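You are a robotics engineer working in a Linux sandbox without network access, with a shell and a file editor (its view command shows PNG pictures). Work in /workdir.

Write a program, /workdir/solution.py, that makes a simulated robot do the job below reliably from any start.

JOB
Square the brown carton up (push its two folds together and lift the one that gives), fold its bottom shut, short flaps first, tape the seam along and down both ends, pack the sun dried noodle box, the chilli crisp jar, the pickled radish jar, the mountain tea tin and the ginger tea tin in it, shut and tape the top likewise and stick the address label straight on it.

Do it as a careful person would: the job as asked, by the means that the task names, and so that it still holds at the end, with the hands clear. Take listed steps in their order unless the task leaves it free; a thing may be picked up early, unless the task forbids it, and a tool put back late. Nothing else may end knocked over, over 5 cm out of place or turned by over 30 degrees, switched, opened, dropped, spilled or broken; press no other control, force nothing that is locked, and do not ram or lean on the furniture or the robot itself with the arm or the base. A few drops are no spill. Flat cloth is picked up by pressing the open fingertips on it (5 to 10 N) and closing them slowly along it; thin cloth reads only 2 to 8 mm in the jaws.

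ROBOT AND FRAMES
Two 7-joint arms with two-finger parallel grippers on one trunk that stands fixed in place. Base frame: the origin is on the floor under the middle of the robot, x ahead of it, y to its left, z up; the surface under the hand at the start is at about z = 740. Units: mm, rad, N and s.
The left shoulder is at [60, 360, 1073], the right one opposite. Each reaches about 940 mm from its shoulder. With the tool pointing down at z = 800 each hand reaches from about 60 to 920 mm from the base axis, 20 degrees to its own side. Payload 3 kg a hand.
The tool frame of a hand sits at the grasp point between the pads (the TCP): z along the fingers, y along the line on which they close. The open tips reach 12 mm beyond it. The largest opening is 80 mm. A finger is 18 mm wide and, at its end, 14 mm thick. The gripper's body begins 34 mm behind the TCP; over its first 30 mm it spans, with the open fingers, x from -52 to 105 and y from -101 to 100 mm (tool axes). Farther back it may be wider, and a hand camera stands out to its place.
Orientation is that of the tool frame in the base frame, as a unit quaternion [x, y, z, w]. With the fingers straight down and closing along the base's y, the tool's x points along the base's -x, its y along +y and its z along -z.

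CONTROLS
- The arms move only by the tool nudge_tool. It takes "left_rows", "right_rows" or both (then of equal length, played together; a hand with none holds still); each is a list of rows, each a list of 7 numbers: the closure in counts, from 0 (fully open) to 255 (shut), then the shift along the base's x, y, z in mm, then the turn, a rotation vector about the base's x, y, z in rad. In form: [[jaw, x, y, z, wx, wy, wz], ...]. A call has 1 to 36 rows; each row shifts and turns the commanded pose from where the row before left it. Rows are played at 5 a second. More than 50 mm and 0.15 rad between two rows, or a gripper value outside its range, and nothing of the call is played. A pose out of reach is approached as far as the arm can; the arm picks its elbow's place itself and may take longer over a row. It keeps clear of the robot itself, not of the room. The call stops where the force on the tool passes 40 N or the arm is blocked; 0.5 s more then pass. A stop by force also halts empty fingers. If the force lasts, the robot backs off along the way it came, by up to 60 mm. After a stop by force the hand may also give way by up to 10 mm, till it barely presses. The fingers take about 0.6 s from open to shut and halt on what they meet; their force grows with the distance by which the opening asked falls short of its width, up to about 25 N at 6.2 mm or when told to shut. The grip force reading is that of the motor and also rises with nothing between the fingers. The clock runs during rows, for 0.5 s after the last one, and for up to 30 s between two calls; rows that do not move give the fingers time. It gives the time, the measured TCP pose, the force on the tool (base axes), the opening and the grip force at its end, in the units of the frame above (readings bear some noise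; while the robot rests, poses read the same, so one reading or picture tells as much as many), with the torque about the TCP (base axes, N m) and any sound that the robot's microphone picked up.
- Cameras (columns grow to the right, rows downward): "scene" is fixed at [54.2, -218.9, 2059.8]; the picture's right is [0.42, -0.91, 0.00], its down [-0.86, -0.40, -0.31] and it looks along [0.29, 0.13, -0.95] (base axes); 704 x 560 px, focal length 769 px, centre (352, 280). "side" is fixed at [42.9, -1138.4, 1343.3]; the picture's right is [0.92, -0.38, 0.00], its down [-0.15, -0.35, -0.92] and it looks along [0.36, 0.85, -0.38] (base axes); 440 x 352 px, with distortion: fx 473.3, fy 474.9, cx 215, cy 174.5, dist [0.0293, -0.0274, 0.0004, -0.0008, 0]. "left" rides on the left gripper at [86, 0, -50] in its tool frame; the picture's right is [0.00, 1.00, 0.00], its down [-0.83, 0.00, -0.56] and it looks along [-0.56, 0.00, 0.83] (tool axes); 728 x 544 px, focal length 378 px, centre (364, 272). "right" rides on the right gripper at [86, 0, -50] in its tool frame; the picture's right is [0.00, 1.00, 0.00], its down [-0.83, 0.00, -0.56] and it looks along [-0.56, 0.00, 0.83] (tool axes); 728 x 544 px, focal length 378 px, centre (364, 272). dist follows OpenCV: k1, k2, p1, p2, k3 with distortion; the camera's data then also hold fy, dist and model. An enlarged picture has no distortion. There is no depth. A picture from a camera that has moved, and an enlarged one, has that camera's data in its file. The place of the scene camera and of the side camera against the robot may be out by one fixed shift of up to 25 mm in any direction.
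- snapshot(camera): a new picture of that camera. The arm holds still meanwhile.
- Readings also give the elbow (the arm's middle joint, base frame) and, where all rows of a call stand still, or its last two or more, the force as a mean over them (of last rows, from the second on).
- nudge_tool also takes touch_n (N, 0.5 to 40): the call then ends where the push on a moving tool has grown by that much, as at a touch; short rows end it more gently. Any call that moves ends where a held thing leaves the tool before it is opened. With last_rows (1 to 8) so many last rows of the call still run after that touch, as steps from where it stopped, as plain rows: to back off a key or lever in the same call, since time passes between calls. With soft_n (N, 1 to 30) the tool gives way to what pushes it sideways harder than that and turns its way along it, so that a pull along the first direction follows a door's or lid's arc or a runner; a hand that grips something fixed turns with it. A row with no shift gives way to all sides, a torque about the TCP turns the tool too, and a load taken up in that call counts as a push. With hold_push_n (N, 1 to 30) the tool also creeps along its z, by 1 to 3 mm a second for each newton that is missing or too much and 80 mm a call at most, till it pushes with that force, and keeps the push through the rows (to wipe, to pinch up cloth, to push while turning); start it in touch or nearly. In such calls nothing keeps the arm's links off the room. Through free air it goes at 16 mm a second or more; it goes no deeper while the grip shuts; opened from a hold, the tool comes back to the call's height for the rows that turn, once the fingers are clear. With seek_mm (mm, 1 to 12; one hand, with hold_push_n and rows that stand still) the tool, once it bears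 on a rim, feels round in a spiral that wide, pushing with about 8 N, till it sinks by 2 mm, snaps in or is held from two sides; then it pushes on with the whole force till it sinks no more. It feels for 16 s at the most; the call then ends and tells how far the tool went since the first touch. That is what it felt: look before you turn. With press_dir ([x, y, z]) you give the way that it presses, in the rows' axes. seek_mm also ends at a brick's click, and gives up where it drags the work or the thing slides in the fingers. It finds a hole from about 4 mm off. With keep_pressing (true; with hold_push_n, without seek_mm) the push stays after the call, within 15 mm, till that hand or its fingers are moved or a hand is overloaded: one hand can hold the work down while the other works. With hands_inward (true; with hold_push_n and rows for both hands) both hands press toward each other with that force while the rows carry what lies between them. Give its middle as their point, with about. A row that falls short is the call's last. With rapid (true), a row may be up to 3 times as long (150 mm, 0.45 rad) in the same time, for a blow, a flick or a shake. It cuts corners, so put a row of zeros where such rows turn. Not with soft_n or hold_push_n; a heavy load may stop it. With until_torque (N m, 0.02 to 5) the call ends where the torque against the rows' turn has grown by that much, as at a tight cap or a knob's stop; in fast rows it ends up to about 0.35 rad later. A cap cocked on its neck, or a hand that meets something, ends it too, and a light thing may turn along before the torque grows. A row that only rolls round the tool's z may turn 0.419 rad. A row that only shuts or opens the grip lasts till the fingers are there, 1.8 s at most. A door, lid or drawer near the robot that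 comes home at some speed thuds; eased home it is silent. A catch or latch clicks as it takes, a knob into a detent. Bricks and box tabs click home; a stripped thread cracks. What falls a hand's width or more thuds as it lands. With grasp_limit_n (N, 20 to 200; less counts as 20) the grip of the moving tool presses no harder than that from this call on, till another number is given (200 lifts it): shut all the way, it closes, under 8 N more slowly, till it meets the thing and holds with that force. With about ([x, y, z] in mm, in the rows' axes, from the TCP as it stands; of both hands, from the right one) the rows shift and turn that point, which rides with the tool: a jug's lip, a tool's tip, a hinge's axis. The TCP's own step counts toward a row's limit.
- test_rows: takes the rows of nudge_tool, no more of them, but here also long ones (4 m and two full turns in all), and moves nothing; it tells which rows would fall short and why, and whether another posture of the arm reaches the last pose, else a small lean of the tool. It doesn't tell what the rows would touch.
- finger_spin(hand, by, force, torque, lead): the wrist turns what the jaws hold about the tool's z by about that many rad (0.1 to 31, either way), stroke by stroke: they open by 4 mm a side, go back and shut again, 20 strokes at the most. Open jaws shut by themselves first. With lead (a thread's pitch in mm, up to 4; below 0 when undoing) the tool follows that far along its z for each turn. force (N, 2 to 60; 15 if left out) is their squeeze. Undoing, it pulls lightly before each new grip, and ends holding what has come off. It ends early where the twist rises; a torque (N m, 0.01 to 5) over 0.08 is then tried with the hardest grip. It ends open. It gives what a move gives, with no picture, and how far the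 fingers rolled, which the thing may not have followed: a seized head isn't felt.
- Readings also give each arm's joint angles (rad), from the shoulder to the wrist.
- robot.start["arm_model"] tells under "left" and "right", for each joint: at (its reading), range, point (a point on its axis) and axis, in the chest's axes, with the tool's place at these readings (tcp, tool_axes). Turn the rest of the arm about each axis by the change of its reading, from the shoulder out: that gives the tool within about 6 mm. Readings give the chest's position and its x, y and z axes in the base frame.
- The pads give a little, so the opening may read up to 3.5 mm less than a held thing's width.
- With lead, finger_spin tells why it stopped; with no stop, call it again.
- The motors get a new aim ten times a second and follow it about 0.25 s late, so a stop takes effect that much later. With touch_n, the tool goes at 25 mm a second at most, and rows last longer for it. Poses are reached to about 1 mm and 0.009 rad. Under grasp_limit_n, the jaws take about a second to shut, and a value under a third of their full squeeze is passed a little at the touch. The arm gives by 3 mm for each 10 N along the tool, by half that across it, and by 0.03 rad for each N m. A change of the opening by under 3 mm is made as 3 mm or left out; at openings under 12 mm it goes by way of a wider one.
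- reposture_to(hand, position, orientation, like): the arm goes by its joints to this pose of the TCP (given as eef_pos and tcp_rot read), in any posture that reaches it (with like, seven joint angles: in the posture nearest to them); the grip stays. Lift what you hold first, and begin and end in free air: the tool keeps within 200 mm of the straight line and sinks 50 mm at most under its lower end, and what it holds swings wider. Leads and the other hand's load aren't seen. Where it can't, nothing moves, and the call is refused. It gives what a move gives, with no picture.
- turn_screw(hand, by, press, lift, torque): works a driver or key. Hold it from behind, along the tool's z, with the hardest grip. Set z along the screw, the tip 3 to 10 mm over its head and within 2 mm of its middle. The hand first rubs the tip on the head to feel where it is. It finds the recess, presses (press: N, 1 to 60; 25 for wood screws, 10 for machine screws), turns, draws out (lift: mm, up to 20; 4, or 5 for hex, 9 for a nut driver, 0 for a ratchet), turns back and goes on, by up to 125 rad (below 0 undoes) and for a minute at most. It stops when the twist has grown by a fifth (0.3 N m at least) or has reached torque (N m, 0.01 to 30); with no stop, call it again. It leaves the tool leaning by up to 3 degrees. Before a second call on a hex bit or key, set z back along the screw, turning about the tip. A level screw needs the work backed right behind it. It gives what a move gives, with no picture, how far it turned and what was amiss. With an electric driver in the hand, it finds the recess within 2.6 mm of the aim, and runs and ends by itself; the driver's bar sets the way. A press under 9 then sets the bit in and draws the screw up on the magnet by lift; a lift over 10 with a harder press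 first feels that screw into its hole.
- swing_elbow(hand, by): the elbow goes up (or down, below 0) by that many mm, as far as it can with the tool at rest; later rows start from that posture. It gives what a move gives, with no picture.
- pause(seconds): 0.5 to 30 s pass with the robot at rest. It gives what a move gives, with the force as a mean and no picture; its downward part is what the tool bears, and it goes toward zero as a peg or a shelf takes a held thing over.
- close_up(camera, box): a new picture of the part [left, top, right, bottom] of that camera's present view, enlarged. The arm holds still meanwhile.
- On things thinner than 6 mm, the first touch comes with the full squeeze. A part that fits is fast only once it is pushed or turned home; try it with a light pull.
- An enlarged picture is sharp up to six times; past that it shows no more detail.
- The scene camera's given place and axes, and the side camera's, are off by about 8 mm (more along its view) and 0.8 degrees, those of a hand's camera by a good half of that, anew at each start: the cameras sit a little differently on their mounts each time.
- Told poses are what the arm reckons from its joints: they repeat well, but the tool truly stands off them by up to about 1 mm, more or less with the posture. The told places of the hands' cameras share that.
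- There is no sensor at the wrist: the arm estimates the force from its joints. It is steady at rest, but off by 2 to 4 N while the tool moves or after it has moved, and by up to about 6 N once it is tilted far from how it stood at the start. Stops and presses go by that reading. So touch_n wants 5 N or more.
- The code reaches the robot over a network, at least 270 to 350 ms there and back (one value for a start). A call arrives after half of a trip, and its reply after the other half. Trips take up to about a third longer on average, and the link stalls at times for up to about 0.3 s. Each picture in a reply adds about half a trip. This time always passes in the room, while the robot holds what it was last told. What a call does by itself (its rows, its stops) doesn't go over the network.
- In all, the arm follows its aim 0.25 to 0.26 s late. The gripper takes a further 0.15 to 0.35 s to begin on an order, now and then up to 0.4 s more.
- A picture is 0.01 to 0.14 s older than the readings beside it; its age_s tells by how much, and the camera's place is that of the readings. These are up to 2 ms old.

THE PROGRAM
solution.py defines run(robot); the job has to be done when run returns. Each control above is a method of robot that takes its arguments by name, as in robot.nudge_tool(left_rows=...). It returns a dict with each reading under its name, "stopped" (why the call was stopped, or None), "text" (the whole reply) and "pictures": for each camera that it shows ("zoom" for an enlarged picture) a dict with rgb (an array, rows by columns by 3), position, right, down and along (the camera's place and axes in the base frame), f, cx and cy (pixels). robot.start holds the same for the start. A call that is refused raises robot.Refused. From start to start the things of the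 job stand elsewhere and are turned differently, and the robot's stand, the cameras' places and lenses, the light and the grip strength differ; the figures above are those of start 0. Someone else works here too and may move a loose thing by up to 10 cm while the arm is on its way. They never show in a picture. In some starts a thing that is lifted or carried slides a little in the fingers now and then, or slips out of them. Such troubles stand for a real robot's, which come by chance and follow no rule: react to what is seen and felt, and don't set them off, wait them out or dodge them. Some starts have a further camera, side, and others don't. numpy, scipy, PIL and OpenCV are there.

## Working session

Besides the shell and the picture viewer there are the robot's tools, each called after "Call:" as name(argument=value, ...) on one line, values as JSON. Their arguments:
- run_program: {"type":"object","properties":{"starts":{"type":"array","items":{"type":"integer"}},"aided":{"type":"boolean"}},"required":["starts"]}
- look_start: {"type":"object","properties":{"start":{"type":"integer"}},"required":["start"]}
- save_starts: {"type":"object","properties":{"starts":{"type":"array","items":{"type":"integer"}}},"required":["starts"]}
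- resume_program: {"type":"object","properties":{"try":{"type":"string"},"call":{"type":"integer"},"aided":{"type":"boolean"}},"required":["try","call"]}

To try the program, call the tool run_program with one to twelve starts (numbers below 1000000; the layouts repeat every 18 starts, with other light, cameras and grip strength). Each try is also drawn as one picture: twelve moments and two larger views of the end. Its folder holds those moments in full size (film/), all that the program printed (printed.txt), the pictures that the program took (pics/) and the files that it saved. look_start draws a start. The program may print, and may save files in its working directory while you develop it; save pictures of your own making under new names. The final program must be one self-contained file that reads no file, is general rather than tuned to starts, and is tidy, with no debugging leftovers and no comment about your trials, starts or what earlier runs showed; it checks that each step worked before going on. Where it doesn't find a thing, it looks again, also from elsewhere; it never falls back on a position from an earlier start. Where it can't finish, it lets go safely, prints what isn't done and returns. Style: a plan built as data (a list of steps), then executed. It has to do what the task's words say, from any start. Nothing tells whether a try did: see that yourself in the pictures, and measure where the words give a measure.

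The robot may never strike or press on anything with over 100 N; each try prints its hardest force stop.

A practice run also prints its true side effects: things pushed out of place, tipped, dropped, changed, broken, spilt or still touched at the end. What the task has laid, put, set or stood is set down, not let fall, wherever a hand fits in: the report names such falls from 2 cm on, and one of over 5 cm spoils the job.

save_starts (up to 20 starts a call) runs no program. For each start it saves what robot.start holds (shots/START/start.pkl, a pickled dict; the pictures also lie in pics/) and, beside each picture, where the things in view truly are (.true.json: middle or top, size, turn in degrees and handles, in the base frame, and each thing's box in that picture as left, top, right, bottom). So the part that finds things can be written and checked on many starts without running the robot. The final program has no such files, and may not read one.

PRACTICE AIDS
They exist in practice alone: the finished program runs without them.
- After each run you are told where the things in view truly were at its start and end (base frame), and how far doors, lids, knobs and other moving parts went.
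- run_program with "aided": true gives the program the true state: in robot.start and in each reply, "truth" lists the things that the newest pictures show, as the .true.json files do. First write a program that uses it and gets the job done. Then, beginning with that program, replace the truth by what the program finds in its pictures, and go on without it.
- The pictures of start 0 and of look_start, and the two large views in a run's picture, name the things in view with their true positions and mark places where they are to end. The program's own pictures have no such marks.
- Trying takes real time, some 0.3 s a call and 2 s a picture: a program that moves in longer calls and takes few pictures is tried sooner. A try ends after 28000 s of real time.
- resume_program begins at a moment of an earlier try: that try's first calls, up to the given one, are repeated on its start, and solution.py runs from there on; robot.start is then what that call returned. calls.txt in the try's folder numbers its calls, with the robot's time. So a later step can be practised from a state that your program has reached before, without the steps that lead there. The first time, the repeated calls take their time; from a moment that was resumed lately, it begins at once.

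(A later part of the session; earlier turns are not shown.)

Call:
run_program(starts=[47,39,42,36,49,45], aided=true)

```text
start 47: the program ran to its end; ended at 1361 s after 665 calls; force stops 1, the hardest at 47 N; side effects: none; picture: runs/098_start47/film.png
truly, at the start (base frame, mm): sun dried noodle box middle [630.0, -45.0, 760.0], turned -90.0 degrees; brown carton inside top [336.0, -52.0, 813.0], turned -90.0 degrees; chilli crisp jar middle [311.0, 208.0, 772.0], turned -33.0 degrees; pickled radish jar middle [332.0, 110.0, 772.0], turned 99.0 degrees; mountain tea tin middle [460.0, 184.0, 774.0], turned -88.0 degrees; ginger tea tin middle [518.0, 116.0, 774.0], turned -79.0 degrees; address label middle [625.0, 143.0, 815.0], turned -86.0 degrees; carton leaflet middle [774.0, -150.0, 873.0], turned -90.0 degrees; label feeder middle [658.0, 145.0, 777.0], turned -86.0 degrees; red tape gun middle [500.0, -369.0, 769.0], turned 7.0 degrees; brown carton back top flap middle [462.0, -192.0, 751.0], turned to 0.0 degrees (shut 90.0, open 0.0); brown carton right top flap middle [458.0, -222.0, 744.0], turned to -0.0 degrees (shut 90.0, open 0.0); brown carton back wall middle [378.0, -192.0, 751.0], turned to 178.0 degrees (shut 90.0, open 0.0); brown carton right wall middle [378.0, -222.0, 744.0], turned to 2.0 degrees (shut 90.0, open 0.0); brown carton front top flap middle [461.0, -52.0, 742.0], turned to 0.0 degrees (shut 90.0, open 0.0); brown carton left top flap middle [457.0, -22.0, 748.0], turned to 0.0 degrees (shut 90.0, open 0.0)
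truly, at the end (base frame, mm): brown carton middle [476.0, -174.0, 790.0], turned -90.0 degrees; sun dried noodle box middle [408.0, -171.0, 764.0], turned 176.0 degrees; brown carton inside top [404.0, -174.0, 748.0], turned -90.0 degrees; chilli crisp jar middle [437.0, -221.0, 779.0], turned -4.0 degrees; pickled radish jar middle [373.0, -217.0, 779.0], turned 126.0 degrees; mountain tea tin middle [440.0, -105.0, 781.0], turned -92.0 degrees; ginger tea tin middle [555.0, 204.0, 774.0], turned -90.0 degrees; address label middle [625.0, 143.0, 815.0], turned -86.0 degrees; brown carton left top flap middle [406.0, -36.0, 845.0], turned to -72.0 degrees (shut 90.0, open 0.0); brown carton left wall middle [405.0, -70.0, 790.0], turned to 91.4 degrees (shut 90.0, open 0.0); label feeder middle [658.0, 145.0, 777.0], turned -86.0 degrees; brown carton front top flap middle [509.0, -175.0, 851.0], turned to -68.9 degrees (shut 90.0, open 0.0); brown carton back top flap middle [299.0, -169.0, 852.0], turned to -67.0 degrees (shut 90.0, open 0.0); brown carton left bottom flap middle [404.0, -106.0, 745.0], turned to 89.7 degrees (shut 90.0, open 0.0); brown carton back wall middle [332.0, -170.0, 790.0], turned to 88.6 degrees (shut 90.0, open 0.0)
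truly, parts that move: brown carton back top flap turns from 90 (shut) to 0 (open) degrees: 0 at the start, -129.7 to 1.4 on the way, -67 at the end; brown carton right top flap turns from 90 (shut) to 0 (open) degrees: -0 at the start, -140.4 to -0 on the way, -73.1 at the end; brown carton back wall turns from 90 (shut) to 0 (open) degrees: 178 at the start, 45.3 to 178 on the way, 88.6 at the end; brown carton right wall turns from 90 (shut) to 0 (open) degrees: 2 at the start, 2 to 134.7 on the way, 91.4 at the end; brown carton front top flap turns from 90 (shut) to 0 (open) degrees: 0 at the start, -132.7 to 2.1 on the way, -68.9 at the end; brown carton left top flap turns from 90 (shut) to 0 (open) degrees: 0 at the start, -138.3 to 0 on the way, -72 at the end; brown carton back bottom flap turns from 90 (shut) to 0 (open) degrees: 0 at the start, -1.7 to 90.3 on the way, 90 at the end; brown carton right bottom flap turns from 90 (shut) to 0 (open) degrees: -0 at the start, -0 to 113 on the way, 89.8 at the end
8)
510 carton [ 403.9 -159.5   -0.2] -> [ 405.5 -163.1   -1.9   77.1   76.4   77.    68.4] s0.76 true [ 403.  -160.5  790. ] -1.0 {'back bottom': 90, 'back top': -67, 'back': 89, 'front top': -69, 'left bottom': 90, 'left top': -72, 'left': 91, 'right bottom': 90, 'right top': -73, 'right': 91}
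511 SNAP 
== 14 pack the noodle box (call 511)
== 15 pack the chilli jar (call 525)
== 16 pack the radish jar (call 540)
    score 0.15 #7
== 17 pack the mountain tin (call 554)
567 l [ 439 -110  847] F[-1 -1  5] w47 stopped in row 30 (left hand): the force on the tool passed its limit at 47 N (the readings are from after the stop); the commanded pose is now the me
could not pack the mountain tin: stopped in row 30 (left hand): the force on the tool passed its limit at 47 N (the readings are from after the stop); the commanded pose is now the measured one
   at {'l': ([439.0, -110.0, 847.0], 46.9), 'r': ([310.0, -550.0, 1170.0], 56.9)}
568 SNAP 
576 track: mountain tin unseen; mountain tin (unseen) off -322 35 2
587 track: mountain tin (unseen) off -322 35 2
587 track: mountain tin unseen; mountain tin (unseen) off -322 35 2
587 track: mountain tin unseen; mountain tin (unseen) off -322 35 2
599 track: mountain tin (unseen) off -322 35 2
599 track: mountain tin unseen; mountain tin (unseen) off -322 35 2
599 track: mountain tin unseen; mountain tin (unseen) off -322 35 2
613 track: mountain tin (unseen) off -322 35 2
613 track: mountain tin unseen; mountain tin (unseen) off -322 35 2
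613 track: mountain tin unseen; mountain tin (unseen) off -322 35 2
could not pack the mountain tin: the mountain tin is not to be seen
   at {'l': ([310.0, 550.0, 1170.0], 80.0), 'r': ([470.0, 119.0, 963.0], 79.8)}
614 SNAP 
624 track: mountain tin unseen; mountain tin (unseen) off -322 35 2
635 track: mountain tin (unseen) off -322 35 2
635 track: mountain tin unseen; mountain tin (unseen) off -322 35 2
635 track: mountain tin unseen; mountain tin (unseen) off -322 35 2
647 track: mountain tin (unseen) off -322 35 2
647 track: mountain tin unseen; mountain tin (unseen) off -322 35 2
647 track: mountain tin unseen; mountain tin (unseen) off -322 35 2
661 track: mountain tin (unseen) off -322 35 2
661 track: mountain tin unseen; mountain tin (unseen) off -322 35 2
661 track: mountain tin unseen; mountain tin (unseen) off -322 35 2
could not pack the mountain tin: the mountain tin is not to be seen
   at {'l': ([310.0, 550.0, 1170.0], 80.0), 'r': ([469.0, 118.0, 964.0], 79.8)}
662 SNAP

start 39: the program ran to its end; ended at 497 s after 262 calls; force stops 0; side effects: none; picture: runs/098_start39/film.png
truly, at the start (base frame, mm): brown carton middle [495.0, -97.0, 742.0], turned -66.0 degrees; sun dried noodle box middle [680.0, -68.0, 760.0], turned -90.0 degrees; brown carton inside top [457.0, -114.0, 813.0], turned -66.0 degrees; chilli crisp jar middle [430.0, 178.0, 772.0], turned 123.0 degrees; pickled radish jar middle [360.0, -23.0, 772.0], turned -60.0 degrees; mountain tea tin middle [528.0, 86.0, 774.0], turned -168.0 degrees; ginger tea tin middle [404.0, 58.0, 774.0], turned 87.0 degrees; address label middle [638.0, 90.0, 815.0], turned -87.0 degrees; brown carton back wall middle [552.0, -224.0, 751.0], turned to 178.0 degrees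 (shut 90.0, open 0.0); brown carton back top flap middle [629.0, -190.0, 751.0], turned to 0.0 degrees (shut 90.0, open 0.0); carton leaflet middle [824.0, -200.0, 873.0], turned -90.0 degrees; brown carton back bottom flap middle [476.0, -259.0, 751.0], turned to 0.0 degrees (shut 90.0, open 0.0); brown carton right bottom flap middle [492.0, -284.0, 744.0], turned to -0.0 degrees (shut 90.0, open 0.0); red tape gun middle [527.0, -414.0, 769.0], turned -2.0 degrees; brown carton front top flap middle [572.0, -62.0, 742.0], turned to 0.0 degrees (shut 90.0, open 0.0); brown carton left wall middle [483.0, -69.0, 748.0], turned to 2.0 degrees (shut 90.0, open 0.0)
truly, at the end (base frame, mm): brown carton middle [463.0, -61.0, 742.0], turned -88.0 degrees; sun dried noodle box middle [523.0, -506.0, 760.0], turned 0.0 degrees; brown carton inside top [421.0, -63.0, 813.0], turned -88.0 degrees; chilli crisp jar middle [414.0, 117.0, 772.0], turned 123.0 degrees; pickled radish jar middle [360.0, 166.0, 772.0], turned -60.0 degrees; mountain tea tin middle [544.0, 117.0, 774.0], turned 180.0 degrees; ginger tea tin middle [342.0, 105.0, 774.0], turned 90.0 degrees; address label middle [638.0, 90.0, 815.0], turned -87.0 degrees; brown carton back bottom flap middle [385.0, -204.0, 751.0], turned to 0.0 degrees (shut 90.0, open 0.0); brown carton right bottom flap middle [390.0, -234.0, 744.0], turned to -0.0 degrees (shut 90.0, open 0.0); brown carton back wall middle [469.0, -201.0, 751.0], turned to 178.0 degrees (shut 90.0, open 0.0); brown carton right wall middle [470.0, -231.0, 744.0], turned to 2.0 degrees (shut 90.0, open 0.0); brown carton right top flap middle [550.0, -228.0, 744.0], turned to -0.0 degrees (shut 90.0, open 0.0); brown carton back top flap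 middle [552.0, -198.0, 751.0], turned to 0.0 degrees (shut 90.0, open 0.0); red tape gun middle [527.0, -414.0, 769.0], turned -2.0 degrees; brown carton front bottom flap middle [379.0, -64.0, 742.0], turned to 0.0 degrees (shut 90.0, open 0.0)
truly, parts that move: brown carton back wall turns from 90 (shut) to 0 (open) degrees: 178 at the start, 178 to 178 on the way, 178 at the end; brown carton back top flap turns from 90 (shut) to 0 (open) degrees: 0 at the start, 0 to 0 on the way, 0 at the end; brown carton back bottom flap turns from 90 (shut) to 0 (open) degrees: 0 at the start, 0 to 0 on the way, 0 at the end; brown carton right bottom flap turns from 90 (shut) to 0 (open) degrees: -0 at the start, -0 to -0 on the way, -0 at the end; brown carton front top flap turns from 90 (shut) to 0 (open) degrees: 0 at the start, 0 to 0 on the way, 0 at the end; brown carton left wall turns from 90 (shut) to 0 (open) degrees: 2 at the start, 2 to 2 on the way, 2 at the end; brown carton left top flap turns from 90 (shut) to 0 (open) degrees: 0 at the start, 0 to 0 on the way, 0 at the end; brown carton left bottom flap turns from 90 (shut) to 0 (open) degrees: 0 at the start, 0 to 0 on the way, 0 at the end
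== 0 look over the table (call 0)
== 1 choose a place for squaring up (call 57)
== 2 put the goods aside (call 57)
== 3 slide the flat into place (call 118)
147 track: flat moved 23
== 4 draw the noodle box away from the leaflet (call 189)
== 5 put the noodle box aside (call 211)
== 6 square the carton up (call 226)
    score 0.00 #None
could not square the carton up: the arms cannot reach their work
   at {'l': ([310.0, 550.0, 1170.0], 80.0), 'r': ([399.0, -270.0, 1047.0], 79.7)}
240 SNAP 
    score 0.00 #None
could not square the carton up: the arms cannot reach their work
   at {'l': ([310.0, 550.0, 1170.0], 80.0), 'r': ([399.0, -271.0, 1046.0], 79.7)}
251 SNAP 
    score 0.00 #None
could not square the carton up: the arms cannot reach their work
   at {'l': ([311.0, 549.0, 1170.0], 80.0), 'r': ([399.0, -271.0, 1046.0], 79.7)}
262 SNAP

start 42: the program ran to its end; ended at 518 s after 281 calls; force stops 2, the hardest at 54 N; side effects: gp noodles broken; picture: runs/098_start42/film.png
truly, at the start (base frame, mm): brown carton middle [468.0, -113.0, 742.0], turned -70.0 degrees; sun dried noodle box middle [630.0, -60.0, 760.0], turned -90.0 degrees; brown carton inside top [428.0, -128.0, 813.0], turned -70.0 degrees; chilli crisp jar middle [330.0, 44.0, 772.0], turned 72.0 degrees; pickled radish jar middle [370.0, 162.0, 772.0], turned 112.0 degrees; mountain tea tin middle [488.0, 137.0, 774.0], turned -91.0 degrees; ginger tea tin middle [418.0, 46.0, 774.0], turned -45.0 degrees; address label middle [619.0, 108.0, 815.0], turned -92.0 degrees; carton leaflet middle [774.0, -200.0, 873.0], turned -90.0 degrees; label feeder middle [652.0, 107.0, 777.0], turned -92.0 degrees; brown carton back top flap middle [594.0, -216.0, 751.0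], turned to 0.0 degrees (shut 90.0, open 0.0); brown carton right top flap middle [601.0, -245.0, 744.0], turned to -0.0 degrees (shut 90.0, open 0.0); brown carton back wall middle [516.0, -244.0, 751.0], turned to 178.0 degrees (shut 90.0, open 0.0); brown carton front top flap middle [546.0, -84.0, 742.0], turned to 0.0 degrees (shut 90.0, open 0.0); brown carton right bottom flap middle [451.0, -300.0, 744.0], turned to -0.0 degrees (shut 90.0, open 0.0); brown carton back bottom flap middle [437.0, -273.0, 751.0], turned to 0.0 degrees (shut 90.0, open 0.0)
truly, at the end (base frame, mm): brown carton middle [432.0, -76.0, 742.0], turned -89.0 degrees; sun dried noodle box middle [523.0, 120.0, 796.0], turned 180.0 degrees; brown carton inside top [390.0, -76.0, 813.0], turned -89.0 degrees; chilli crisp jar middle [293.0, 57.0, 772.0], turned 72.0 degrees; pickled radish jar middle [370.0, 162.0, 772.0], turned 112.0 degrees; mountain tea tin middle [372.0, 96.0, 774.0], turned -90.0 degrees; ginger tea tin middle [311.0, 136.0, 774.0], turned 0.0 degrees; address label middle [619.0, 108.0, 815.0], turned -92.0 degrees; carton leaflet middle [774.0, -200.0, 873.0], turned -90.0 degrees; brown carton back top flap middle [518.0, -215.0, 751.0], turned to 0.0 degrees (shut 90.0, open 0.0); brown carton front top flap middle [516.0, -75.0, 742.0], turned to 0.0 degrees (shut 90.0, open 0.0); brown carton left top flap middle [512.0, -45.0, 748.0], turned to 0.0 degrees (shut 90.0, open 0.0); brown carton back wall middle [434.0, -216.0, 751.0], turned to 178.0 degrees (shut 90.0, open 0.0); brown carton right wall middle [434.0, -246.0, 744.0], turned to 2.0 degrees (shut 90.0, open 0.0); brown carton left wall middle [432.0, -46.0, 748.0], turned to 2.0 degrees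 (shut 90.0, open 0.0); brown carton back bottom flap middle [350.0, -217.0, 751.0], turned to 0.0 degrees (shut 90.0, open 0.0)
truly, parts that move: brown carton back top flap turns from 90 (shut) to 0 (open) degrees: 0 at the start, 0 to 0 on the way, 0 at the end; brown carton right top flap turns from 90 (shut) to 0 (open) degrees: -0 at the start, -0 to -0 on the way, -0 at the end; brown carton back wall turns from 90 (shut) to 0 (open) degrees: 178 at the start, 178 to 178 on the way, 178 at the end; brown carton front top flap turns from 90 (shut) to 0 (open) degrees: 0 at the start, 0 to 0 on the way, 0 at the end; brown carton right bottom flap turns from 90 (shut) to 0 (open) degrees: -0 at the start, -0 to -0 on the way, -0 at the end; brown carton back bottom flap turns from 90 (shut) to 0 (open) degrees: 0 at the start, 0 to 0 on the way, 0 at the end; brown carton left top flap turns from 90 (shut) to 0 (open) degrees: 0 at the start, 0 to 0 on the way, 0 at the end; brown carton left bottom flap turns from 90 (shut) to 0 (open) degrees: 0 at the start, 0 to 0 on the way, 0 at the end
n the tool passed its limit at 54 N (the readings are from after the stop); the commanded pose is now the measured one
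   at {'l': ([490.0, 126.0, 819.0], 59.8), 'r': ([310.0, -550.0, 1170.0], 56.7)}
 98 SNAP 
105 track: mountain tin moved 71
== 3 slide the flat into place (call 119)
== 4 draw the noodle box away from the leaflet (call 148)
170 track: noodle box moved 13
== 5 put the noodle box aside (call 170)
178 r [595 -62 782] F[ 0  0 -1] w37 heard: crack
181 r [511 120 813] F[-2  0  1] w37 stopped in row 3 (right hand): the force on the tool passed its limit at 43 N (the readings are from after the stop); the commanded pose is now the me
could not put the noodle box aside: stopped in row 3 (right hand): the force on the tool passed its limit at 43 N (the readings are from after the stop); the commanded pose is now the measured one
   at {'l': ([310.0, 550.0, 1170.0], 80.1), 'r': ([511.0, 120.0, 813.0], 37.4)}
182 SNAP 
    score 0.14 #7
191 track: noodle box unseen; noodle box (unseen) off -71 181 -86
205 track: noodle box (unseen) off -71 181 -86
205 track: noodle box unseen; noodle box (unseen) off -71 181 -86
205 track: noodle box unseen; noodle box (unseen) off -71 181 -86
217 track: noodle box (unseen) off -71 181 -86
217 track: noodle box unseen; noodle box (unseen) off -71 181 -86
217 track: noodle box unseen; noodle box (unseen) off -71 181 -86
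230 track: noodle box (unseen) off -71 181 -86
230 track: noodle box unseen; noodle box (unseen) off -71 181 -86
230 track: noodle box unseen; noodle box (unseen) off -71 181 -86
could not put the noodle box aside: the noodle box is not to be seen
   at {'l': ([310.0, 550.0, 1169.0], 80.1), 'r': ([578.0, -159.0, 963.0], 80.1)}
231 SNAP 
    score 0.14 #7
238 track: noodle box unseen; noodle box (unseen) off -71 181 -86
252 track: noodle box (unseen) off -71 181 -86
252 track: noodle box unseen; noodle box (unseen) off -71 181 -86
252 track: noodle box unseen; noodle box (unseen) off -71 181 -86
264 track: noodle box (unseen) off -71 181 -86
264 track: noodle box unseen; noodle box (unseen) off -71 181 -86
264 track: noodle box unseen; noodle box (unseen) off -71 181 -86
277 track: noodle box (unseen) off -71 181 -86
277 track: noodle box unseen; noodle box (unseen) off -71 181 -86
277 track: noodle box unseen; noodle box (unseen) off -71 181 -86
could not put the noodle box aside: the noodle box is not to be seen
   at {'l': ([311.0, 549.0, 1170.0], 80.1), 'r': ([577.0, -158.0, 964.0], 80.1)}
278 SNAP

start 36: the program ran to its end; ended at 913 s after 426 calls; force stops 0; side effects: none; picture: runs/098_start36/film.png
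truly, at the start (base frame, mm): brown carton middle [390.0, -99.0, 742.0], turned -92.0 degrees; sun dried noodle box middle [630.0, -60.0, 760.0], turned -90.0 degrees; brown carton inside top [348.0, -98.0, 813.0], turned -92.0 degrees; chilli crisp jar middle [352.0, 164.0, 772.0], turned -162.0 degrees; pickled radish jar middle [342.0, 55.0, 772.0], turned -111.0 degrees; mountain tea tin middle [447.0, 148.0, 774.0], turned 173.0 degrees; ginger tea tin middle [443.0, 70.0, 774.0], turned 177.0 degrees; address label middle [592.0, 90.0, 815.0], turned -78.0 degrees; brown carton back top flap middle [470.0, -241.0, 751.0], turned to 0.0 degrees (shut 90.0, open 0.0); brown carton back wall middle [386.0, -239.0, 751.0], turned to 178.0 degrees (shut 90.0, open 0.0); brown carton right wall middle [385.0, -269.0, 744.0], turned to 2.0 degrees (shut 90.0, open 0.0); red tape gun middle [435.0, -411.0, 769.0], turned -3.0 degrees; label feeder middle [625.0, 97.0, 777.0], turned -78.0 degrees; brown carton front top flap middle [474.0, -102.0, 742.0], turned to 0.0 degrees (shut 90.0, open 0.0); brown carton left top flap middle [471.0, -71.0, 748.0], turned to 0.0 degrees (shut 90.0, open 0.0); carton leaflet middle [769.0, -215.0, 873.0], turned -91.0 degrees
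truly, at the end (base frame, mm): brown carton middle [269.0, -170.0, 859.0], turned -102.0 degrees; sun dried noodle box middle [432.0, -505.0, 760.0], turned 180.0 degrees; brown carton inside top [339.0, -185.0, 901.0], turned -102.0 degrees; chilli crisp jar middle [344.0, 166.0, 772.0], turned -162.0 degrees; pickled radish jar middle [294.0, 116.0, 772.0], turned -111.0 degrees; mountain tea tin middle [502.0, 166.0, 774.0], turned -179.0 degrees; ginger tea tin middle [454.0, 115.0, 774.0], turned 180.0 degrees; address label middle [592.0, 90.0, 815.0], turned -78.0 degrees; brown carton right bottom flap middle [326.0, -249.0, 905.0], turned to 87.0 degrees (shut 90.0, open 0.0); brown carton back bottom flap middle [386.0, -194.0, 933.0], turned to 44.0 degrees (shut 90.0, open 0.0); brown carton right wall middle [319.0, -284.0, 859.0], turned to 90.2 degrees (shut 90.0, open 0.0); brown carton front bottom flap middle [296.0, -176.0, 930.0], turned to 50.1 degrees (shut 90.0, open 0.0); brown carton back wall middle [410.0, -199.0, 859.0], turned to 89.8 degrees (shut 90.0, open 0.0); red tape gun middle [437.0, -411.0, 769.0], turned -3.0 degrees; brown carton right top flap middle [319.0, -284.0, 779.0], turned to -0.0 degrees (shut 90.0, open 0.0); brown carton left bottom flap middle [353.0, -120.0, 905.0], turned to 86.5 degrees (shut 90.0, open 0.0)
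truly, parts that move: brown carton back top flap turns from 90 (shut) to 0 (open) degrees: 0 at the start, -1.9 to 1.3 on the way, 0.8 at the end; brown carton back wall turns from 90 (shut) to 0 (open) degrees: 178 at the start, 45 to 178 on the way, 89.8 at the end; brown carton right wall turns from 90 (shut) to 0 (open) degrees: 2 at the start, 2 to 135 on the way, 90.2 at the end; brown carton front top flap turns from 90 (shut) to 0 (open) degrees: 0 at the start, 0 to 1.5 on the way, 1.2 at the end; brown carton left top flap turns from 90 (shut) to 0 (open) degrees: 0 at the start, 0 to 0 on the way, 0 at the end; brown carton left wall turns from 90 (shut) to 0 (open) degrees: 2 at the start, 2 to 135 on the way, 90.2 at the end; brown carton back bottom flap turns from 90 (shut) to 0 (open) degrees: 0 at the start, -1.8 to 89.8 on the way, 44 at the end; brown carton right bottom flap turns from 90 (shut) to 0 (open) degrees: -0 at the start, -0 to 111.6 on the way, 87 at the end
== 0 look over the table (call 0)
== 1 choose a place for squaring up (call 54)
== 2 put the goods aside (call 54)
== 3 slide the flat into place (call 113)
== 4 draw the noodle box away from the leaflet (call 162)
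== 5 put the noodle box aside (call 183)
== 6 square the carton up (call 197)
    score 0.11 #0
244 carton [ 398.7 -132.3   -0.6] -> [ 399.6 -125.6   -1.1    6. ] s0.83 true [ 400.  -125.5  813.5] -1.0 {'back bottom': 0, 'back top': 0, 'back': 88, 'left bottom': 0, 'left top': 0, 'left': 92, 'right bottom': 0, 'right top': 0, 'right': 92}
== 7 stand it bottom up (call 244)
267 carton [ 400.  -135.   -22.5] -> [ 399.6 -135.6  -22.7   -0.1   -1.3   -2.1   -4.3] s0.67 true [ 399.5 -135.5  859. ] -22.0 {'back bottom': 0, 'back': 92, 'front bottom': 0, 'front top': 1, 'left bottom': 0, 'left': 88, 'right bottom': 0, 'right top': 0, 'right': 88}
== 8 fold the short bottom flaps (call 267)
295 carton [ 399.6 -135.6  -22.7] -> [ 399.3 -136.   -22.   -62.1  -62.    -2.8    1.9] s0.68 true [ 398. -135.  859.] -22.0 {'back bottom': 0, 'back': 91, 'front bottom': 0, 'front top': 1, 'left bottom': 66, 'left': 89, 'right bottom': 66, 'right top': 0, 'right': 89}
== 9 fold the long bottom flaps (call 295)
337 carton [ 399.3 -136.   -22. ] -> [ 405.  -136.9  -21.9  -87.   -87.   -49.1  -42.3] s0.62 true [ 405.5 -138.5  859. ] -22.0 {'back bottom': 50, 'back': 91, 'front bottom': 40, 'front top': 1, 'left bottom': 87, 'left': 89, 'right bottom': 88, 'right top': 0, 'right': 89}
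== 10 tape the bottom (call 337)
could not tape the bottom: no rip was heard
   at {'l': ([382.0, -197.0, 924.0], 49.1), 'r': ([490.0, 73.0, 1036.0], 21.8)}
365 SNAP 
could not tape the bottom: no rip was heard
   at {'l': ([382.0, -196.0, 928.0], 49.9), 'r': ([491.0, 73.0, 1034.0], 21.8)}
409 SNAP 
410 l [ 382 -195  929] F[ 0 -2  5] w62 left hand out of reach, approached as far as the arm can: row 1 (row 1: the arm can't take that pose from this posture; short by 0.0 mm and 0.052 rad)
could not take the hands away: out of reach
411 l [ 382 -196 1034] F[0 0 1] w62 left hand out of reach, approached as far as the arm can: row 3 (row 3: the arm would meet the other arm; short by 6.0 mm and 0.0 rad)
could not tape the bottom: out of reach
   at {'l': ([382.0, -196.0, 1034.0], 61.6), 'r': ([491.0, 73.0, 1033.0], 21.8)}
412 SNAP 
REFUSED reposture_to it found no way there; nothing moved

start 49: the program ran to its end; ended at 466 s after 243 calls; force stops 0; side effects: none; picture: runs/098_start49/film.png
truly, at the start (base frame, mm): sun dried noodle box middle [630.0, -60.0, 760.0], turned -90.0 degrees; brown carton inside top [361.0, -142.0, 813.0], turned -76.0 degrees; chilli crisp jar middle [332.0, 138.0, 772.0], turned -99.0 degrees; pickled radish jar middle [329.0, 38.0, 772.0], turned 91.0 degrees; mountain tea tin middle [403.0, 62.0, 774.0], turned 83.0 degrees; ginger tea tin middle [481.0, 42.0, 774.0], turned -121.0 degrees; address label middle [608.0, 105.0, 815.0], turned -87.0 degrees; red tape gun middle [491.0, -420.0, 769.0], turned 13.0 degrees; label feeder middle [641.0, 107.0, 777.0], turned -87.0 degrees; brown carton back top flap middle [518.0, -246.0, 751.0], turned to 0.0 degrees (shut 90.0, open 0.0); brown carton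 right wall middle [444.0, -296.0, 744.0], turned to 2.0 degrees (shut 90.0, open 0.0); brown carton back wall middle [437.0, -267.0, 751.0], turned to 178.0 degrees (shut 90.0, open 0.0); brown carton right bottom flap middle [367.0, -316.0, 744.0], turned to -0.0 degrees (shut 90.0, open 0.0); brown carton back bottom flap middle [356.0, -288.0, 751.0], turned to 0.0 degrees (shut 90.0, open 0.0); carton leaflet middle [774.0, -200.0, 873.0], turned -90.0 degrees; brown carton front top flap middle [483.0, -111.0, 742.0], turned to 0.0 degrees (shut 90.0, open 0.0)
truly, at the end (base frame, mm): brown carton middle [441.0, -62.0, 742.0], turned -88.0 degrees; sun dried noodle box middle [555.0, -504.0, 760.0], turned 0.0 degrees; brown carton inside top [399.0, -63.0, 813.0], turned -88.0 degrees; chilli crisp jar middle [332.0, 138.0, 772.0], turned -99.0 degrees; pickled radish jar middle [293.0, 87.0, 772.0], turned 91.0 degrees; mountain tea tin middle [394.0, 168.0, 774.0], turned 90.0 degrees; ginger tea tin middle [513.0, 156.0, 774.0], turned -180.0 degrees; address label middle [608.0, 105.0, 815.0], turned -87.0 degrees; brown carton right wall middle [448.0, -232.0, 744.0], turned to 2.0 degrees (shut 90.0, open 0.0); brown carton back wall middle [447.0, -201.0, 751.0], turned to 178.0 degrees (shut 90.0, open 0.0); brown carton right bottom flap middle [368.0, -235.0, 744.0], turned to -0.0 degrees (shut 90.0, open 0.0); brown carton back bottom flap middle [363.0, -205.0, 751.0], turned to 0.0 degrees (shut 90.0, open 0.0); red tape gun middle [491.0, -420.0, 769.0], turned 13.0 degrees; brown carton right top flap middle [528.0, -228.0, 744.0], turned to -0.0 degrees (shut 90.0, open 0.0); brown carton back top flap middle [531.0, -198.0, 751.0], turned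 to 0.0 degrees (shut 90.0, open 0.0); brown carton front bottom flap middle [357.0, -65.0, 742.0], turned to 0.0 degrees (shut 90.0, open 0.0)
truly, parts that move: brown carton back top flap turns from 90 (shut) to 0 (open) degrees: 0 at the start, 0 to 0 on the way, 0 at the end; brown carton right wall turns from 90 (shut) to 0 (open) degrees: 2 at the start, 2 to 2 on the way, 2 at the end; brown carton back wall turns from 90 (shut) to 0 (open) degrees: 178 at the start, 178 to 178 on the way, 178 at the end; brown carton right bottom flap turns from 90 (shut) to 0 (open) degrees: -0 at the start, -0 to -0 on the way, -0 at the end; brown carton back bottom flap turns from 90 (shut) to 0 (open) degrees: 0 at the start, 0 to 0 on the way, 0 at the end; brown carton front top flap turns from 90 (shut) to 0 (open) degrees: 0 at the start, 0 to 0 on the way, 0 at the end; brown carton left top flap turns from 90 (shut) to 0 (open) degrees: 0 at the start, 0 to 0 on the way, 0 at the end; brown carton left bottom flap turns from 90 (shut) to 0 (open) degrees: 0 at the start, 0 to 0 on the way, 0 at the end
== 0 look over the table (call 0)
== 1 choose a place for squaring up (call 57)
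== 2 put the goods aside (call 57)
could not put the goods aside: the jaws do not hold what they should
   at {'l': ([480.0, 44.0, 797.0], 0.0), 'r': ([310.0, -550.0, 1170.0], 79.9)}
 67 SNAP 
 74 track: ginger tin moved 92
== 3 slide the flat into place (call 119)
149 track: flat moved 28
== 4 draw the noodle box away from the leaflet (call 170)
== 5 put the noodle box aside (call 192)
== 6 square the carton up (call 207)
    score 0.00 #None
could not square the carton up: the arms cannot reach their work
   at {'l': ([310.0, 550.0, 1170.0], 79.9), 'r': ([416.0, -282.0, 1046.0], 79.7)}
221 SNAP 
    score 0.00 #None
could not square the carton up: the arms cannot reach their work
   at {'l': ([310.0, 550.0, 1170.0], 79.9), 'r': ([417.0, -281.0, 1046.0], 79.7)}
232 SNAP 
    score 0.00 #None
could not square the carton up: the arms cannot reach their work
   at {'l': ([310.0, 550.0, 1170.0], 79.9), 'r': ([417.0, -282.0, 1047.0], 79.7)}
243 SNAP

start 45: the program ran to its end; ended at 904 s after 440 calls; force stops 0; side effects: none; picture: runs/098_start45/film.png
truly, at the start (base frame, mm): brown carton middle [490.0, -132.0, 742.0], turned -86.0 degrees; sun dried noodle box middle [683.0, -73.0, 760.0], turned -94.0 degrees; brown carton inside top [448.0, -135.0, 813.0], turned -86.0 degrees; chilli crisp jar middle [424.0, 100.0, 772.0], turned 54.0 degrees; pickled radish jar middle [342.0, 143.0, 772.0], turned -86.0 degrees; mountain tea tin middle [522.0, 133.0, 774.0], turned 115.0 degrees; ginger tea tin middle [531.0, 22.0, 774.0], turned -75.0 degrees; address label middle [625.0, 107.0, 815.0], turned -87.0 degrees; label feeder middle [658.0, 109.0, 777.0], turned -87.0 degrees; brown carton back top flap middle [582.0, -267.0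, 751.0], turned to 0.0 degrees (shut 90.0, open 0.0); brown carton back wall middle [499.0, -272.0, 751.0], turned to 178.0 degrees (shut 90.0, open 0.0); brown carton front top flap middle [574.0, -127.0, 742.0], turned to 0.0 degrees (shut 90.0, open 0.0); brown carton left top flap middle [568.0, -97.0, 748.0], turned to 0.0 degrees (shut 90.0, open 0.0); brown carton back bottom flap middle [415.0, -277.0, 751.0], turned to 0.0 degrees (shut 90.0, open 0.0); brown carton left wall middle [488.0, -102.0, 748.0], turned to 2.0 degrees (shut 90.0, open 0.0); brown carton right bottom flap middle [421.0, -307.0, 744.0], turned to -0.0 degrees (shut 90.0, open 0.0)
truly, at the end (base frame, mm): brown carton middle [319.0, -105.0, 859.0], turned -120.0 degrees; sun dried noodle box middle [424.0, -507.0, 760.0], turned -180.0 degrees; brown carton inside top [381.0, -141.0, 901.0], turned -120.0 degrees; chilli crisp jar middle [424.0, 100.0, 772.0], turned 54.0 degrees; pickled radish jar middle [342.0, 143.0, 772.0], turned -86.0 degrees; mountain tea tin middle [534.0, 136.0, 774.0], turned 90.0 degrees; ginger tea tin middle [353.0, 65.0, 774.0], turned -90.0 degrees; address label middle [625.0, 107.0, 815.0], turned -87.0 degrees; red tape gun middle [555.0, -434.0, 769.0], turned -7.0 degrees; brown carton back bottom flap middle [415.0, -168.0, 929.0], turned to 52.4 degrees (shut 90.0, open 0.0); brown carton right bottom flap middle [348.0, -202.0, 904.0], turned to 88.7 degrees (shut 90.0, open 0.0); brown carton back wall middle [440.0, -182.0, 859.0], turned to 92.8 degrees (shut 90.0, open 0.0); brown carton front bottom flap middle [343.0, -119.0, 929.0], turned to 52.7 degrees (shut 90.0, open 0.0); brown carton back top flap middle [440.0, -182.0, 775.0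], turned to -0.1 degrees (shut 90.0, open 0.0); brown carton left bottom flap middle [411.0, -86.0, 904.0], turned to 88.7 degrees (shut 90.0, open 0.0); brown carton right top flap middle [328.0, -232.0, 779.0], turned to -0.0 degrees (shut 90.0, open 0.0)
truly, parts that move: brown carton back top flap turns from 90 (shut) to 0 (open) degrees: 0 at the start, -0.3 to 1.4 on the way, -0.1 at the end; brown carton back wall turns from 90 (shut) to 0 (open) degrees: 178 at the start, 45.1 to 178 on the way, 92.8 at the end; brown carton front top flap turns from 90 (shut) to 0 (open) degrees: 0 at the start, -0.2 to 1.5 on the way, 1.3 at the end; brown carton left top flap turns from 90 (shut) to 0 (open) degrees: 0 at the start, 0 to 0 on the way, 0 at the end; brown carton back bottom flap turns from 90 (shut) to 0 (open) degrees: 0 at the start, -1.8 to 89.7 on the way, 52.4 at the end; brown carton left wall turns from 90 (shut) to 0 (open) degrees: 2 at the start, 2 to 134.9 on the way, 87.2 at the end; brown carton right bottom flap turns from 90 (shut) to 0 (open) degrees: -0 at the start, -0 to 110.9 on the way, 88.7 at the end; brown carton left bottom flap turns from 90 (shut) to 0 (open) degrees: 0 at the start, 0 to 111.5 on the way, 88.7 at the end
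== 0 look over the table (call 0)
== 1 choose a place for squaring up (call 55)
== 2 put the goods aside (call 55)
== 3 slide the flat into place (call 83)
113 track: flat moved 12
== 4 draw the noodle box away from the leaflet (call 134)
== 5 put the noodle box aside (call 155)
== 6 square the carton up (call 169)
    score 0.15 #0
215 carton [ 479.4 -160.4   -0.1] -> [ 481.2 -154.7   -0.1    5.2] s0.85 true [ 482.  -154.5  813.5] 0.0 {'back bottom': 0, 'back top': 0, 'back': 88, 'left bottom': 0, 'left top': 0, 'left': 92, 'right bottom': 0, 'right top': 0, 'right': 92}
== 7 stand it bottom up (call 215)
238 carton [ 420. -135.  -30.] -> [ 422.7 -134.5  -29.6   -2.9    0.6   -3.3    1.8] s0.72 true [ 420. -136.  859.] -30.0 {'back bottom': 0, 'back': 92, 'front bottom': 0, 'front top': 1, 'left bottom': 0, 'left': 88, 'right bottom': 0, 'right top': 0, 'right': 88}
== 8 fold the short bottom flaps (call 238)
266 carton [ 422.7 -134.5  -29.6] -> [ 421.2 -136.5  -29.6  -62.1  -62.1   -3.8    2.3] s0.71 true [ 419.5 -135.   859. ] -30.0 {'back bottom': 0, 'back': 91, 'front bottom': 0, 'front top': 1, 'left bottom': 66, 'left': 89, 'right bottom': 66, 'right top': 0, 'right': 89}
== 9 fold the long bottom flaps (call 266)
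309 carton [ 421.2 -136.5  -29.6] -> [ 425.7 -139.3  -28.9  -87.   -87.   -49.1  -42.7] s0.69 true [ 426.5 -139.5  859. ] -29.0 {'back bottom': 50, 'back': 92, 'front bottom': 40, 'front top': 0, 'left bottom': 87, 'left': 88, 'right bottom': 88, 'right top': 0, 'right': 88}
== 10 tape the bottom (call 309)
    score 0.14 #0
could not tape the bottom: no rip was heard
   at {'l': ([395.0, -197.0, 924.0], 49.4), 'r': ([537.0, 60.0, 1035.0], 22.1)}
338 SNAP 
REFUSED reposture_to it found no way there; nothing moved
    score 0.14 #0
could not tape the bottom: no rip was heard
   at {'l': ([396.0, -198.0, 924.0], 49.9), 'r': ([536.0, 60.0, 1035.0], 22.1)}
380 SNAP 
    score 0.14 #0
could not tape the bottom: no rip was heard
   at {'l': ([396.0, -198.0, 931.0], 51.3), 'r': ([537.0, 61.0, 1034.0], 24.1)}
424 SNAP
```

```bash
cd /workdir; sed -n '1,60p' runs/098_start47/printed.txt | grep -v "^5[7-9]\|^6" | cut -c1-260; echo; head -12 runs/098_start42/printed.txt | cut -c1-250; ls runs/098_start47/pics | tail -150 | grep -v json | grep -v "left\|right" | tr '\n' ' '; cut -c1-700 /tmp/dry_all.txt
```

```text
== 0 look over the table (call 0)
== 1 choose a place for squaring up (call 57)
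== 2 put the goods aside (call 57)
== 3 slide the flat into place (call 121)
133 track: flat off -1 -3 0
== 4 draw the noodle box away from the leaflet (call 154)
== 5 put the noodle box aside (call 176)
== 6 square the carton up (call 190)
236 carton [427.6 -86.9  -0. ] -> [428.8 -82.2  -0.9   5.1] s0.79 true [428.  -80.5 813.5] -1.0 {'back bottom': 0, 'back top': 0, 'back': 89, 'left bottom': 0, 'left top': 0, 'left': 91, 'right bottom': 0, 'right top': 0, 'right': 91}
== 7 stand it bottom up (call 236)
259 carton [ 400.  -135.   -22.5] -> [ 401.8 -140.2  -22.4   -3.8   -1.8   -2.6   -0.1] s0.71 true [ 400.5 -136.   859. ] -22.0 {'back bottom': 0, 'back': 93, 'front bottom': 0, 'front top': 1, 'left bottom': 0, 'left': 87, 'right bottom': 0, 'right top': 0, '
== 8 fold the short bottom flaps (call 259)
287 carton [ 401.8 -140.2  -22.4] -> [ 401.7 -138.3  -22.6  -62.   -62.1   -2.    -0.9] s0.64 true [ 399.5 -135.   859. ] -23.0 {'back bottom': -1, 'back': 92, 'front bottom': 0, 'front top': 0, 'left bottom': 65, 'left': 88, 'right bottom': 67, 'right top': 0
== 9 fold the long bottom flaps (call 287)
329 carton [ 401.7 -138.3  -22.6] -> [ 408.1 -139.3  -23.   -87.   -87.   -48.7  -42.9] s0.64 true [ 408. -137.  859.] -22.0 {'back bottom': 49, 'back': 92, 'front bottom': 40, 'front top': 1, 'left bottom': 88, 'left': 88, 'right bottom': 88, 'right top': 0, 
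== 10 tape the bottom (call 329)
356 r [ 498   71 1034] F[ 1  2 -4] w23 heard: rip
358 r [ 462  -17 1098] F[ 1 -1 11] w22 heard: rip
362 r [ 369 -235 1102] F[0 0 9] w22 heard: rip, rip, rip, rip, rip
365 r [ 342 -297 1097] F[ 1 -2 -5] w22 heard: rip
367 r [ 306 -384  964] F[ -2 -10  -2] w22 heard: rip, rip
368 r [ 334 -318 1029] F[-1 -8 -4] w22 heard: snap
393 carton [ 408.1 -139.3  -23. ] -> [ 411.7 -138.2  -23.4  -90.1  -90.1  -91.5  -90.1] s0.63 true [ 410.5 -136.5  859. ] -24.0 {'back bottom': 90, 'back': 88, 'front bottom': 90, 'front top': 1, 'left bottom': 90, 'left': 92, 'right bottom': 90, 'right top': 
394 SNAP 
== 11 tip the carton over (call 394)
418 carton [ 440. -110.    0.] -> [ 438.1 -112.5   -2.   -90.2  -90.2  -92.3  -91.1] s0.59 true [ 437.5 -110.5  859. ] -2.0 {'back bottom': 90, 'back': 88, 'front bottom': 90, 'left bottom': 90, 'left top': 0, 'left': 92, 'right bottom': 90, 'right top': 0, 'r
443 carton [ 438.1 -112.5   -2. ] -> [ 432.8 -112.    -3.    -2.5] s0.58 
444 SNAP 
== 12 stand it upright (call 444)
467 carton [ 400. -160.    0.] -> [ 403.9 -159.5   -0.2   -4.1   -2.9   -3.3   -2.9] s0.83 true [ 401. -157.  790.] 0.0 {'back bottom': 90, 'back top': 1, 'back': 89, 'front top': 0, 'left bottom': 90, 'left top': 0, 'left': 91, 'right bottom': 90, 'right top'
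468 SNAP 
== 13 spread the top flaps (call 468)
510 carton [ 403.9 -159.5   -0.2] -> [ 405.5 -163.1   -1.9   77.1   76.4   77.    68.4] s0.76 true [ 403.  -160.5  790. ] -1.0 {'back bottom': 90, 'back top': -67, 'back': 89, 'front top': -69, 'left bottom': 90, 'left top': -72, 'left': 91, 'right bottom': 90
511 SNAP 
== 14 pack the noodle box (call 511)
== 15 pack the chilli jar (call 525)
== 16 pack the radish jar (call 540)
    score 0.15 #7
== 17 pack the mountain tin (call 554)
567 l [ 439 -110  847] F[-1 -1  5] w47 stopped in row 30 (left hand): the force on the tool passed its limit at 47 N (the readings are from after the stop); the commanded pose is now the me
could not pack the mountain tin: stopped in row 30 (left hand): the force on the tool passed its limit at 47 N (the readings are from after the stop); the commanded pose is now the measured one
   at {'l': ([439.0, -110.0, 847.0], 46.9), 'r': ([310.0, -550.0, 1170.0], 56.9)}
568 SNAP 
could not pack the mountain tin: the mountain tin is not to be seen
   at {'l': ([310.0, 550.0, 1170.0], 80.0), 'r': ([470.0, 119.0, 963.0], 79.8)}

== 0 look over the table (call 0)
== 1 choose a place for squaring up (call 59)
== 2 put the goods aside (call 59)
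 97 l [490 126 819] F[0 0 4] w60 stopped in row 5 (left hand): the force on the tool passed its limit at 54 N (the readings are from after the stop); the commanded pose is now the mea
could not put the goods aside: stopped in row 5 (left hand): the force on the tool passed its limit at 54 N (the readings are from after the stop); the commanded pose is now the measured one
   at {'l': ([490.0, 126.0, 819.0], 59.8), 'r': ([310.0, -550.0, 1170.0], 56.7)}
 98 SNAP 
105 track: mountain tin moved 71
== 3 slide the flat into place (call 119)
== 4 draw the noodle box away from the leaflet (call 148)
170 track: noodle box moved 13
== 5 put the noodle box aside (call 170)
000_scene.png 000_side.png 443_zoom.png 495_zoom.png 520_zoom.png 565_zoom.png 624_zoom.png 671_zoom.png 720_zoom.png 0: choose_ [140.0, 40.0] (12s)|clear_g 0.41 0.56 0.36 0.49|slide_f 0.61|draw_ou 0.22|clear_g 0.28|square 0.12 @401,-130,0|stand_b 0.50 @400,-135,-22 (27s)|fold_sh 0.62 0.62 @400,-135,-22|fold_lo 0.20 @400,-135,-22|tape 0.26 0.21 0.26 @400,-135,-22|tip 0.21 @400,-135,15 0.15 @400,-135,15 (9s)|stand_u 0.38 @420,-160,0 (43s)|spread_ 0.22 0.25 @420,-160,0|pack 0.28|pack 0.37|pack 0.19|pack 0.42|pack 0.36|fold_sh @420,-160,0 0.21 0.42 @420,-160,0|fold_lo 0.27 @420,-160,0|tape 0.30 @420,-185,-15 0.26 0.21 0.26 @420,-185,-15 (14s)
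1: choose_ [170.0, 10.0]|clear_g 0.52 0.45 0.36|slide_f 0.51|draw_ou 0.32|clear_g 0.21|square 0.19 @529,-211,0|stand_b 0.52 @440,-135,-38 (18s)|fold_sh 0.62 0.62 @440,-135,-38|fold_lo 0.20 @440,-135,-38|tape 0.54 0.22 0.54 @440,-135,-38|tip 0.22 @480,-185,7 0.32 @480,-185,7|stand_u 0.36 @440,-210,-7 (25s)|spread_ 0.21 0.26 @440,-210,-7|pack 0.20|pack 0.47|pack 0.35|pack 0.43|pack 0.48|fold_sh @440,-210,-7 0.20 0.47 @440,-210,-7|fold_lo 0.31 @440,-210,-7|tape 0.54 0.13 0.54 @440,-210,-7
2: choose_ [170.0, 10.0]|clear_g 0.43 0.16 0.49 (8s)|slide_f 0.45|draw_ou 0.43|clear_g 0.49 0.20|square 0.14 @430,-259,0|stand_bottom_up FAIL [] there is no place for the carton where the arms can work on it
4: choose_ [185.0, 40.0] (19s)|clear_g 0.43 0.36 0.52|slide_f 0.62|draw_ou 0.20|clear_g 0.21|square 0.13 @444,-128,0|stand_b 0.51 @400,-135,-22 (28s)|fold_sh 0.62 0.62 @400,-135,-22|fold_lo 0.20 @400,-135,-22|tape 0.32 0.21 0.32 @400,-135,-22|tip 0.21 @440,-160,7 0.19 @440,-160,7 (48s)|stand_u 0.49 @440,-210,0 (56s)|spread_ 0.28 0.21 @440,-210,0|pack 0.23|pack 0.39|pack 0.22|pack 0.59|pack 0.37|fold_sh @440,-210,0 0.24 0.12 @440,-210,0|fold_lo 0.26 @440,-210,0|tape 0.32 0.19 0.32 @440,-210,0
5: choose_ [170.0, 55.0] (16s)|clear_goods FAIL [] there is no room to put the goods aside
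6: choose_ [170.0, 25.0]|clear_g 0.35 0.45 0.37 (9s)|slide_f 0.36|draw_ou 0.46|clear_g 0.23|square 0.17 @431,-143,0|stand_b 0.51 @400,-135,-22 (26s)|fold_sh 0.62 0.62 @400,-135,-22|fold_lo 0.20 @400,-135,-22|tape 0.39 0.20 0.39 @400,-135,-22|tip 0.21 @440,-160,7 0.19 @440,-160,7|stand_u 0.49 @420,-210,0 (27s)|spread_ 0.22 0.22 @420,-210,0|pack 0.25|pack 0.32|pack 0.22|pack 0.44|pack 0.37|fold_sh @420,-210,0 0.20 0.45 @420,-210,0|fold_lo 0.20 @420,-210,0|tape 0.39 0.17 0.39 @420,-210,0
7: choose_ [140.0, 10.0]|clear_g 0.11 0.55 0.48 0.61|slide_f 0.37|draw_ou 0.21|clear_g 0.62 0.14|square 0.15 @450,-111,0|stand_b 0.45 @420,-135,-30 (17s)|fold_sh 0.62 0.62 @420,-135,-30|fold_lo 0.23 @420,-135,-30|tape 0.46 0.21 0.46 @420,-135,-30|tip 0.21 @440,-135,7 0.22 @440,-135,7|stand_u 0.58 @400,-160,0 (28s)|spread_ 0.16 0.23 @400,-160,0|pack 0.14|pack 0.32|pack 0.53|pack 0.48|pack 0.54|fold_sh @400,-160,0 0.15 0.39 @400,-160,0|fold_lo 0.22 @400,-160,0|tape 0.46 0.16 0.46 @400,-160,0
8: choose_ [155.0, 40.0]|clear_g 0.55 0.14 0.42|slide_f 0.38|draw_ou 0.33|clear_g 0.28|square 0.23 @465,-129,0|stand_b 0.49 @420,-135,-30 (28s)|fold_sh 0.62 0.62 @420,-135,-30|fold_lo 0.23 @420,-135,-30|tape 0.34 0.21 0.34 @420,-135,-30|tip 0.21 @440,-135,7 0.21 @440,-135,7|stand_u 0.58 @440,-210,0 (26s)|spread_ 0.28 0.21 @440,-210,0|pack 0.36|pack 0.39|pack 0.17|pack 0.49|pack 0.55|fold_sh @440,-210,0 0.24 0.49 @440,-210,0|fold_lo 0.26 @440,-210,0|tape 0.21 0.19 0.54 @440,-210,0
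9: choose_ [170.0, 10.0]|clear_g 0.35 0.42|slide_f 0.42|draw_ou 0.37|clear_g 0.28|square 0.19 @480,-161,0|stand_b 0.50 @420,-135,-30 (29s)|fold_sh 0.62 0.62 @420,-135,-30|fold_lo 0.23 @420,-135,-30|tape 0.34 0.21 0.34 @420,-135,-30|tip 0.21 @440,-135,7 0.21 @440,-135,7|stand_u 0.58 @440,-210,0 (38s)|spread_ 0.28 0.21 @440,-210,0|pack 0.29|pack 0.39|pack 0.20|pack 0.45|pack 0.35|fold_sh @440,-210,0 0.24 0.49 @440,-210,0|fold_lo 0.26 @440,-210,0|tape 0.42 0.19 0.42 @440,-210,0
10: choose_ [185.0, 25.0]|clear_g 0.48 0.42 0.42 0.20 (11s)|slide_f 0.62|draw_ou |clear_g |square 0.15 @445,-144,0|stand_b 0.52 @400,-135,-22 (19s)|fold_sh 0.62 0.62 @400,-135,-22|fold_lo 0.20 @400,-135,-22|tape 0.41 0.21 0.41 @400,-135,-22|tip 0.21 @400,-135,15 0.15 @400,-135,15 (9s)|stand_u 0.38 @420,-210,0 (39s)|spread_ 0.22 0.22 @420,-210,0|pack 0.23|pack 0.32|pack 0.45|pack 0.44|pack 0.34|fold_sh @420,-210,0 0.20 0.05 @420,-210,0|fold_lo 0.20 @420,-210,0|tape 0.41 0.17 0.41 @420,-210,0
12: choose_ [139.0, 3.0]|clear_g 0.42 0.36|slide_f |draw_ou 0.44|clear_g 0.28|square 0.18 @450,-116,-3|stand_b 0.46 @420,-135,-30 (22s)|fold_sh 0.62 0.62 @420,-135,-30|fold_lo 0.23 @420,-135,-30|tape 0.52 0.21 0.52 @420,-135,-30|tip 0.21 @440,-135,7 0.22 @469,-131,7 (16s)|stand_u 0.58 @420,-185,0 (30s)|spread_ 0.22 0.24 @420,-185,0|pack 0.36|pack 0.35|pack 0.35|pack 0.35|pack 0.45|fold_sh @420,-185,0 0.21 0.43 @420,-185,0|fold_lo 0.24 @420,-185,0|tape 0.30 0.15 0.34 @420,-185,0
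13: choose_ [185.0, 40.0] (10s)|clear_g 0.42 0.52 0.60|slide_f 0.62|draw_ou 0.42|clear_g 0.27|square 0.16 @444,-127,0|stand_b 0.51 @400,-135,-22 (30s)|fold_sh 0.62 0.62 @400,-135,-22|fold_lo 0.20 @400,-135,-22|tape 0.45 0.21 0.45 @400,-135,-22|tip 0.21 @440,-160,7 0.19 @440,-160,7|stand_u 0.49 @420,-210,-7 (38s)|spread_ 0.15 0.26 @420,-210,-7|pack 0.22|pack 0.31|pack 0.27 (8s)|pack 0.45|pack 0.45|fold_sh @420,-210,-7 0.14 0.48 @420,-210,-7|fold_lo 0.21 @420,-210,-7|tape 0.46 0.27 0.46 @420,-210,-7
14: choose_ [140.0, 10.0]|clear_g 0.35 0.45|slide_f 0.62|draw_ou 0.42|clear_g 0.20|square 0.20 @451,-159,0|stand_b 0.50 @420,-135,-30 (24s)|fold_sh 0.62 0.62 @420,-135,-30|fold_lo 0.23 @420,-135,-30|tape 0.47 0.21 0.47 @420,-135,-30|tip 0.21 @440,-135,7 0.21 @469,-131,7 (10s)|stand_u 0.58 @440,-210,0 (28s)|spread_ 0.28 0.21 @440,-210,0|pack 0.19|pack 0.39|pack 0.44|pack 0.45|pack 0.35|fold_sh @440,-210,0 0.24 0.49 @440,-210,0|fold_lo 0.26 @440,-210,0|tape 0.52 0.19 0.52 @440,-210,0
17: choose_ [185.0, 40.0]|clear_g 0.60 0.40 0.42|slide_f 0.50|draw_ou 0.64|clear_g 0.28 (10s)|square 0.31 @545,-231,0|stand_b 0.32 @460,-210,-22 (42s)|fold_sh 0.59 0.62 @460,-210,-22|fold_lo 0.23 @460,-210,-22|tape 0.20 @440,-185,-38 0.18 0.24 0.18 @440,-185,-38|tip 0.20 @460,-210,7 0.24 @489,-206,7|stand_upright FAIL [] there is no place for the carton where the arms can work on it
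```

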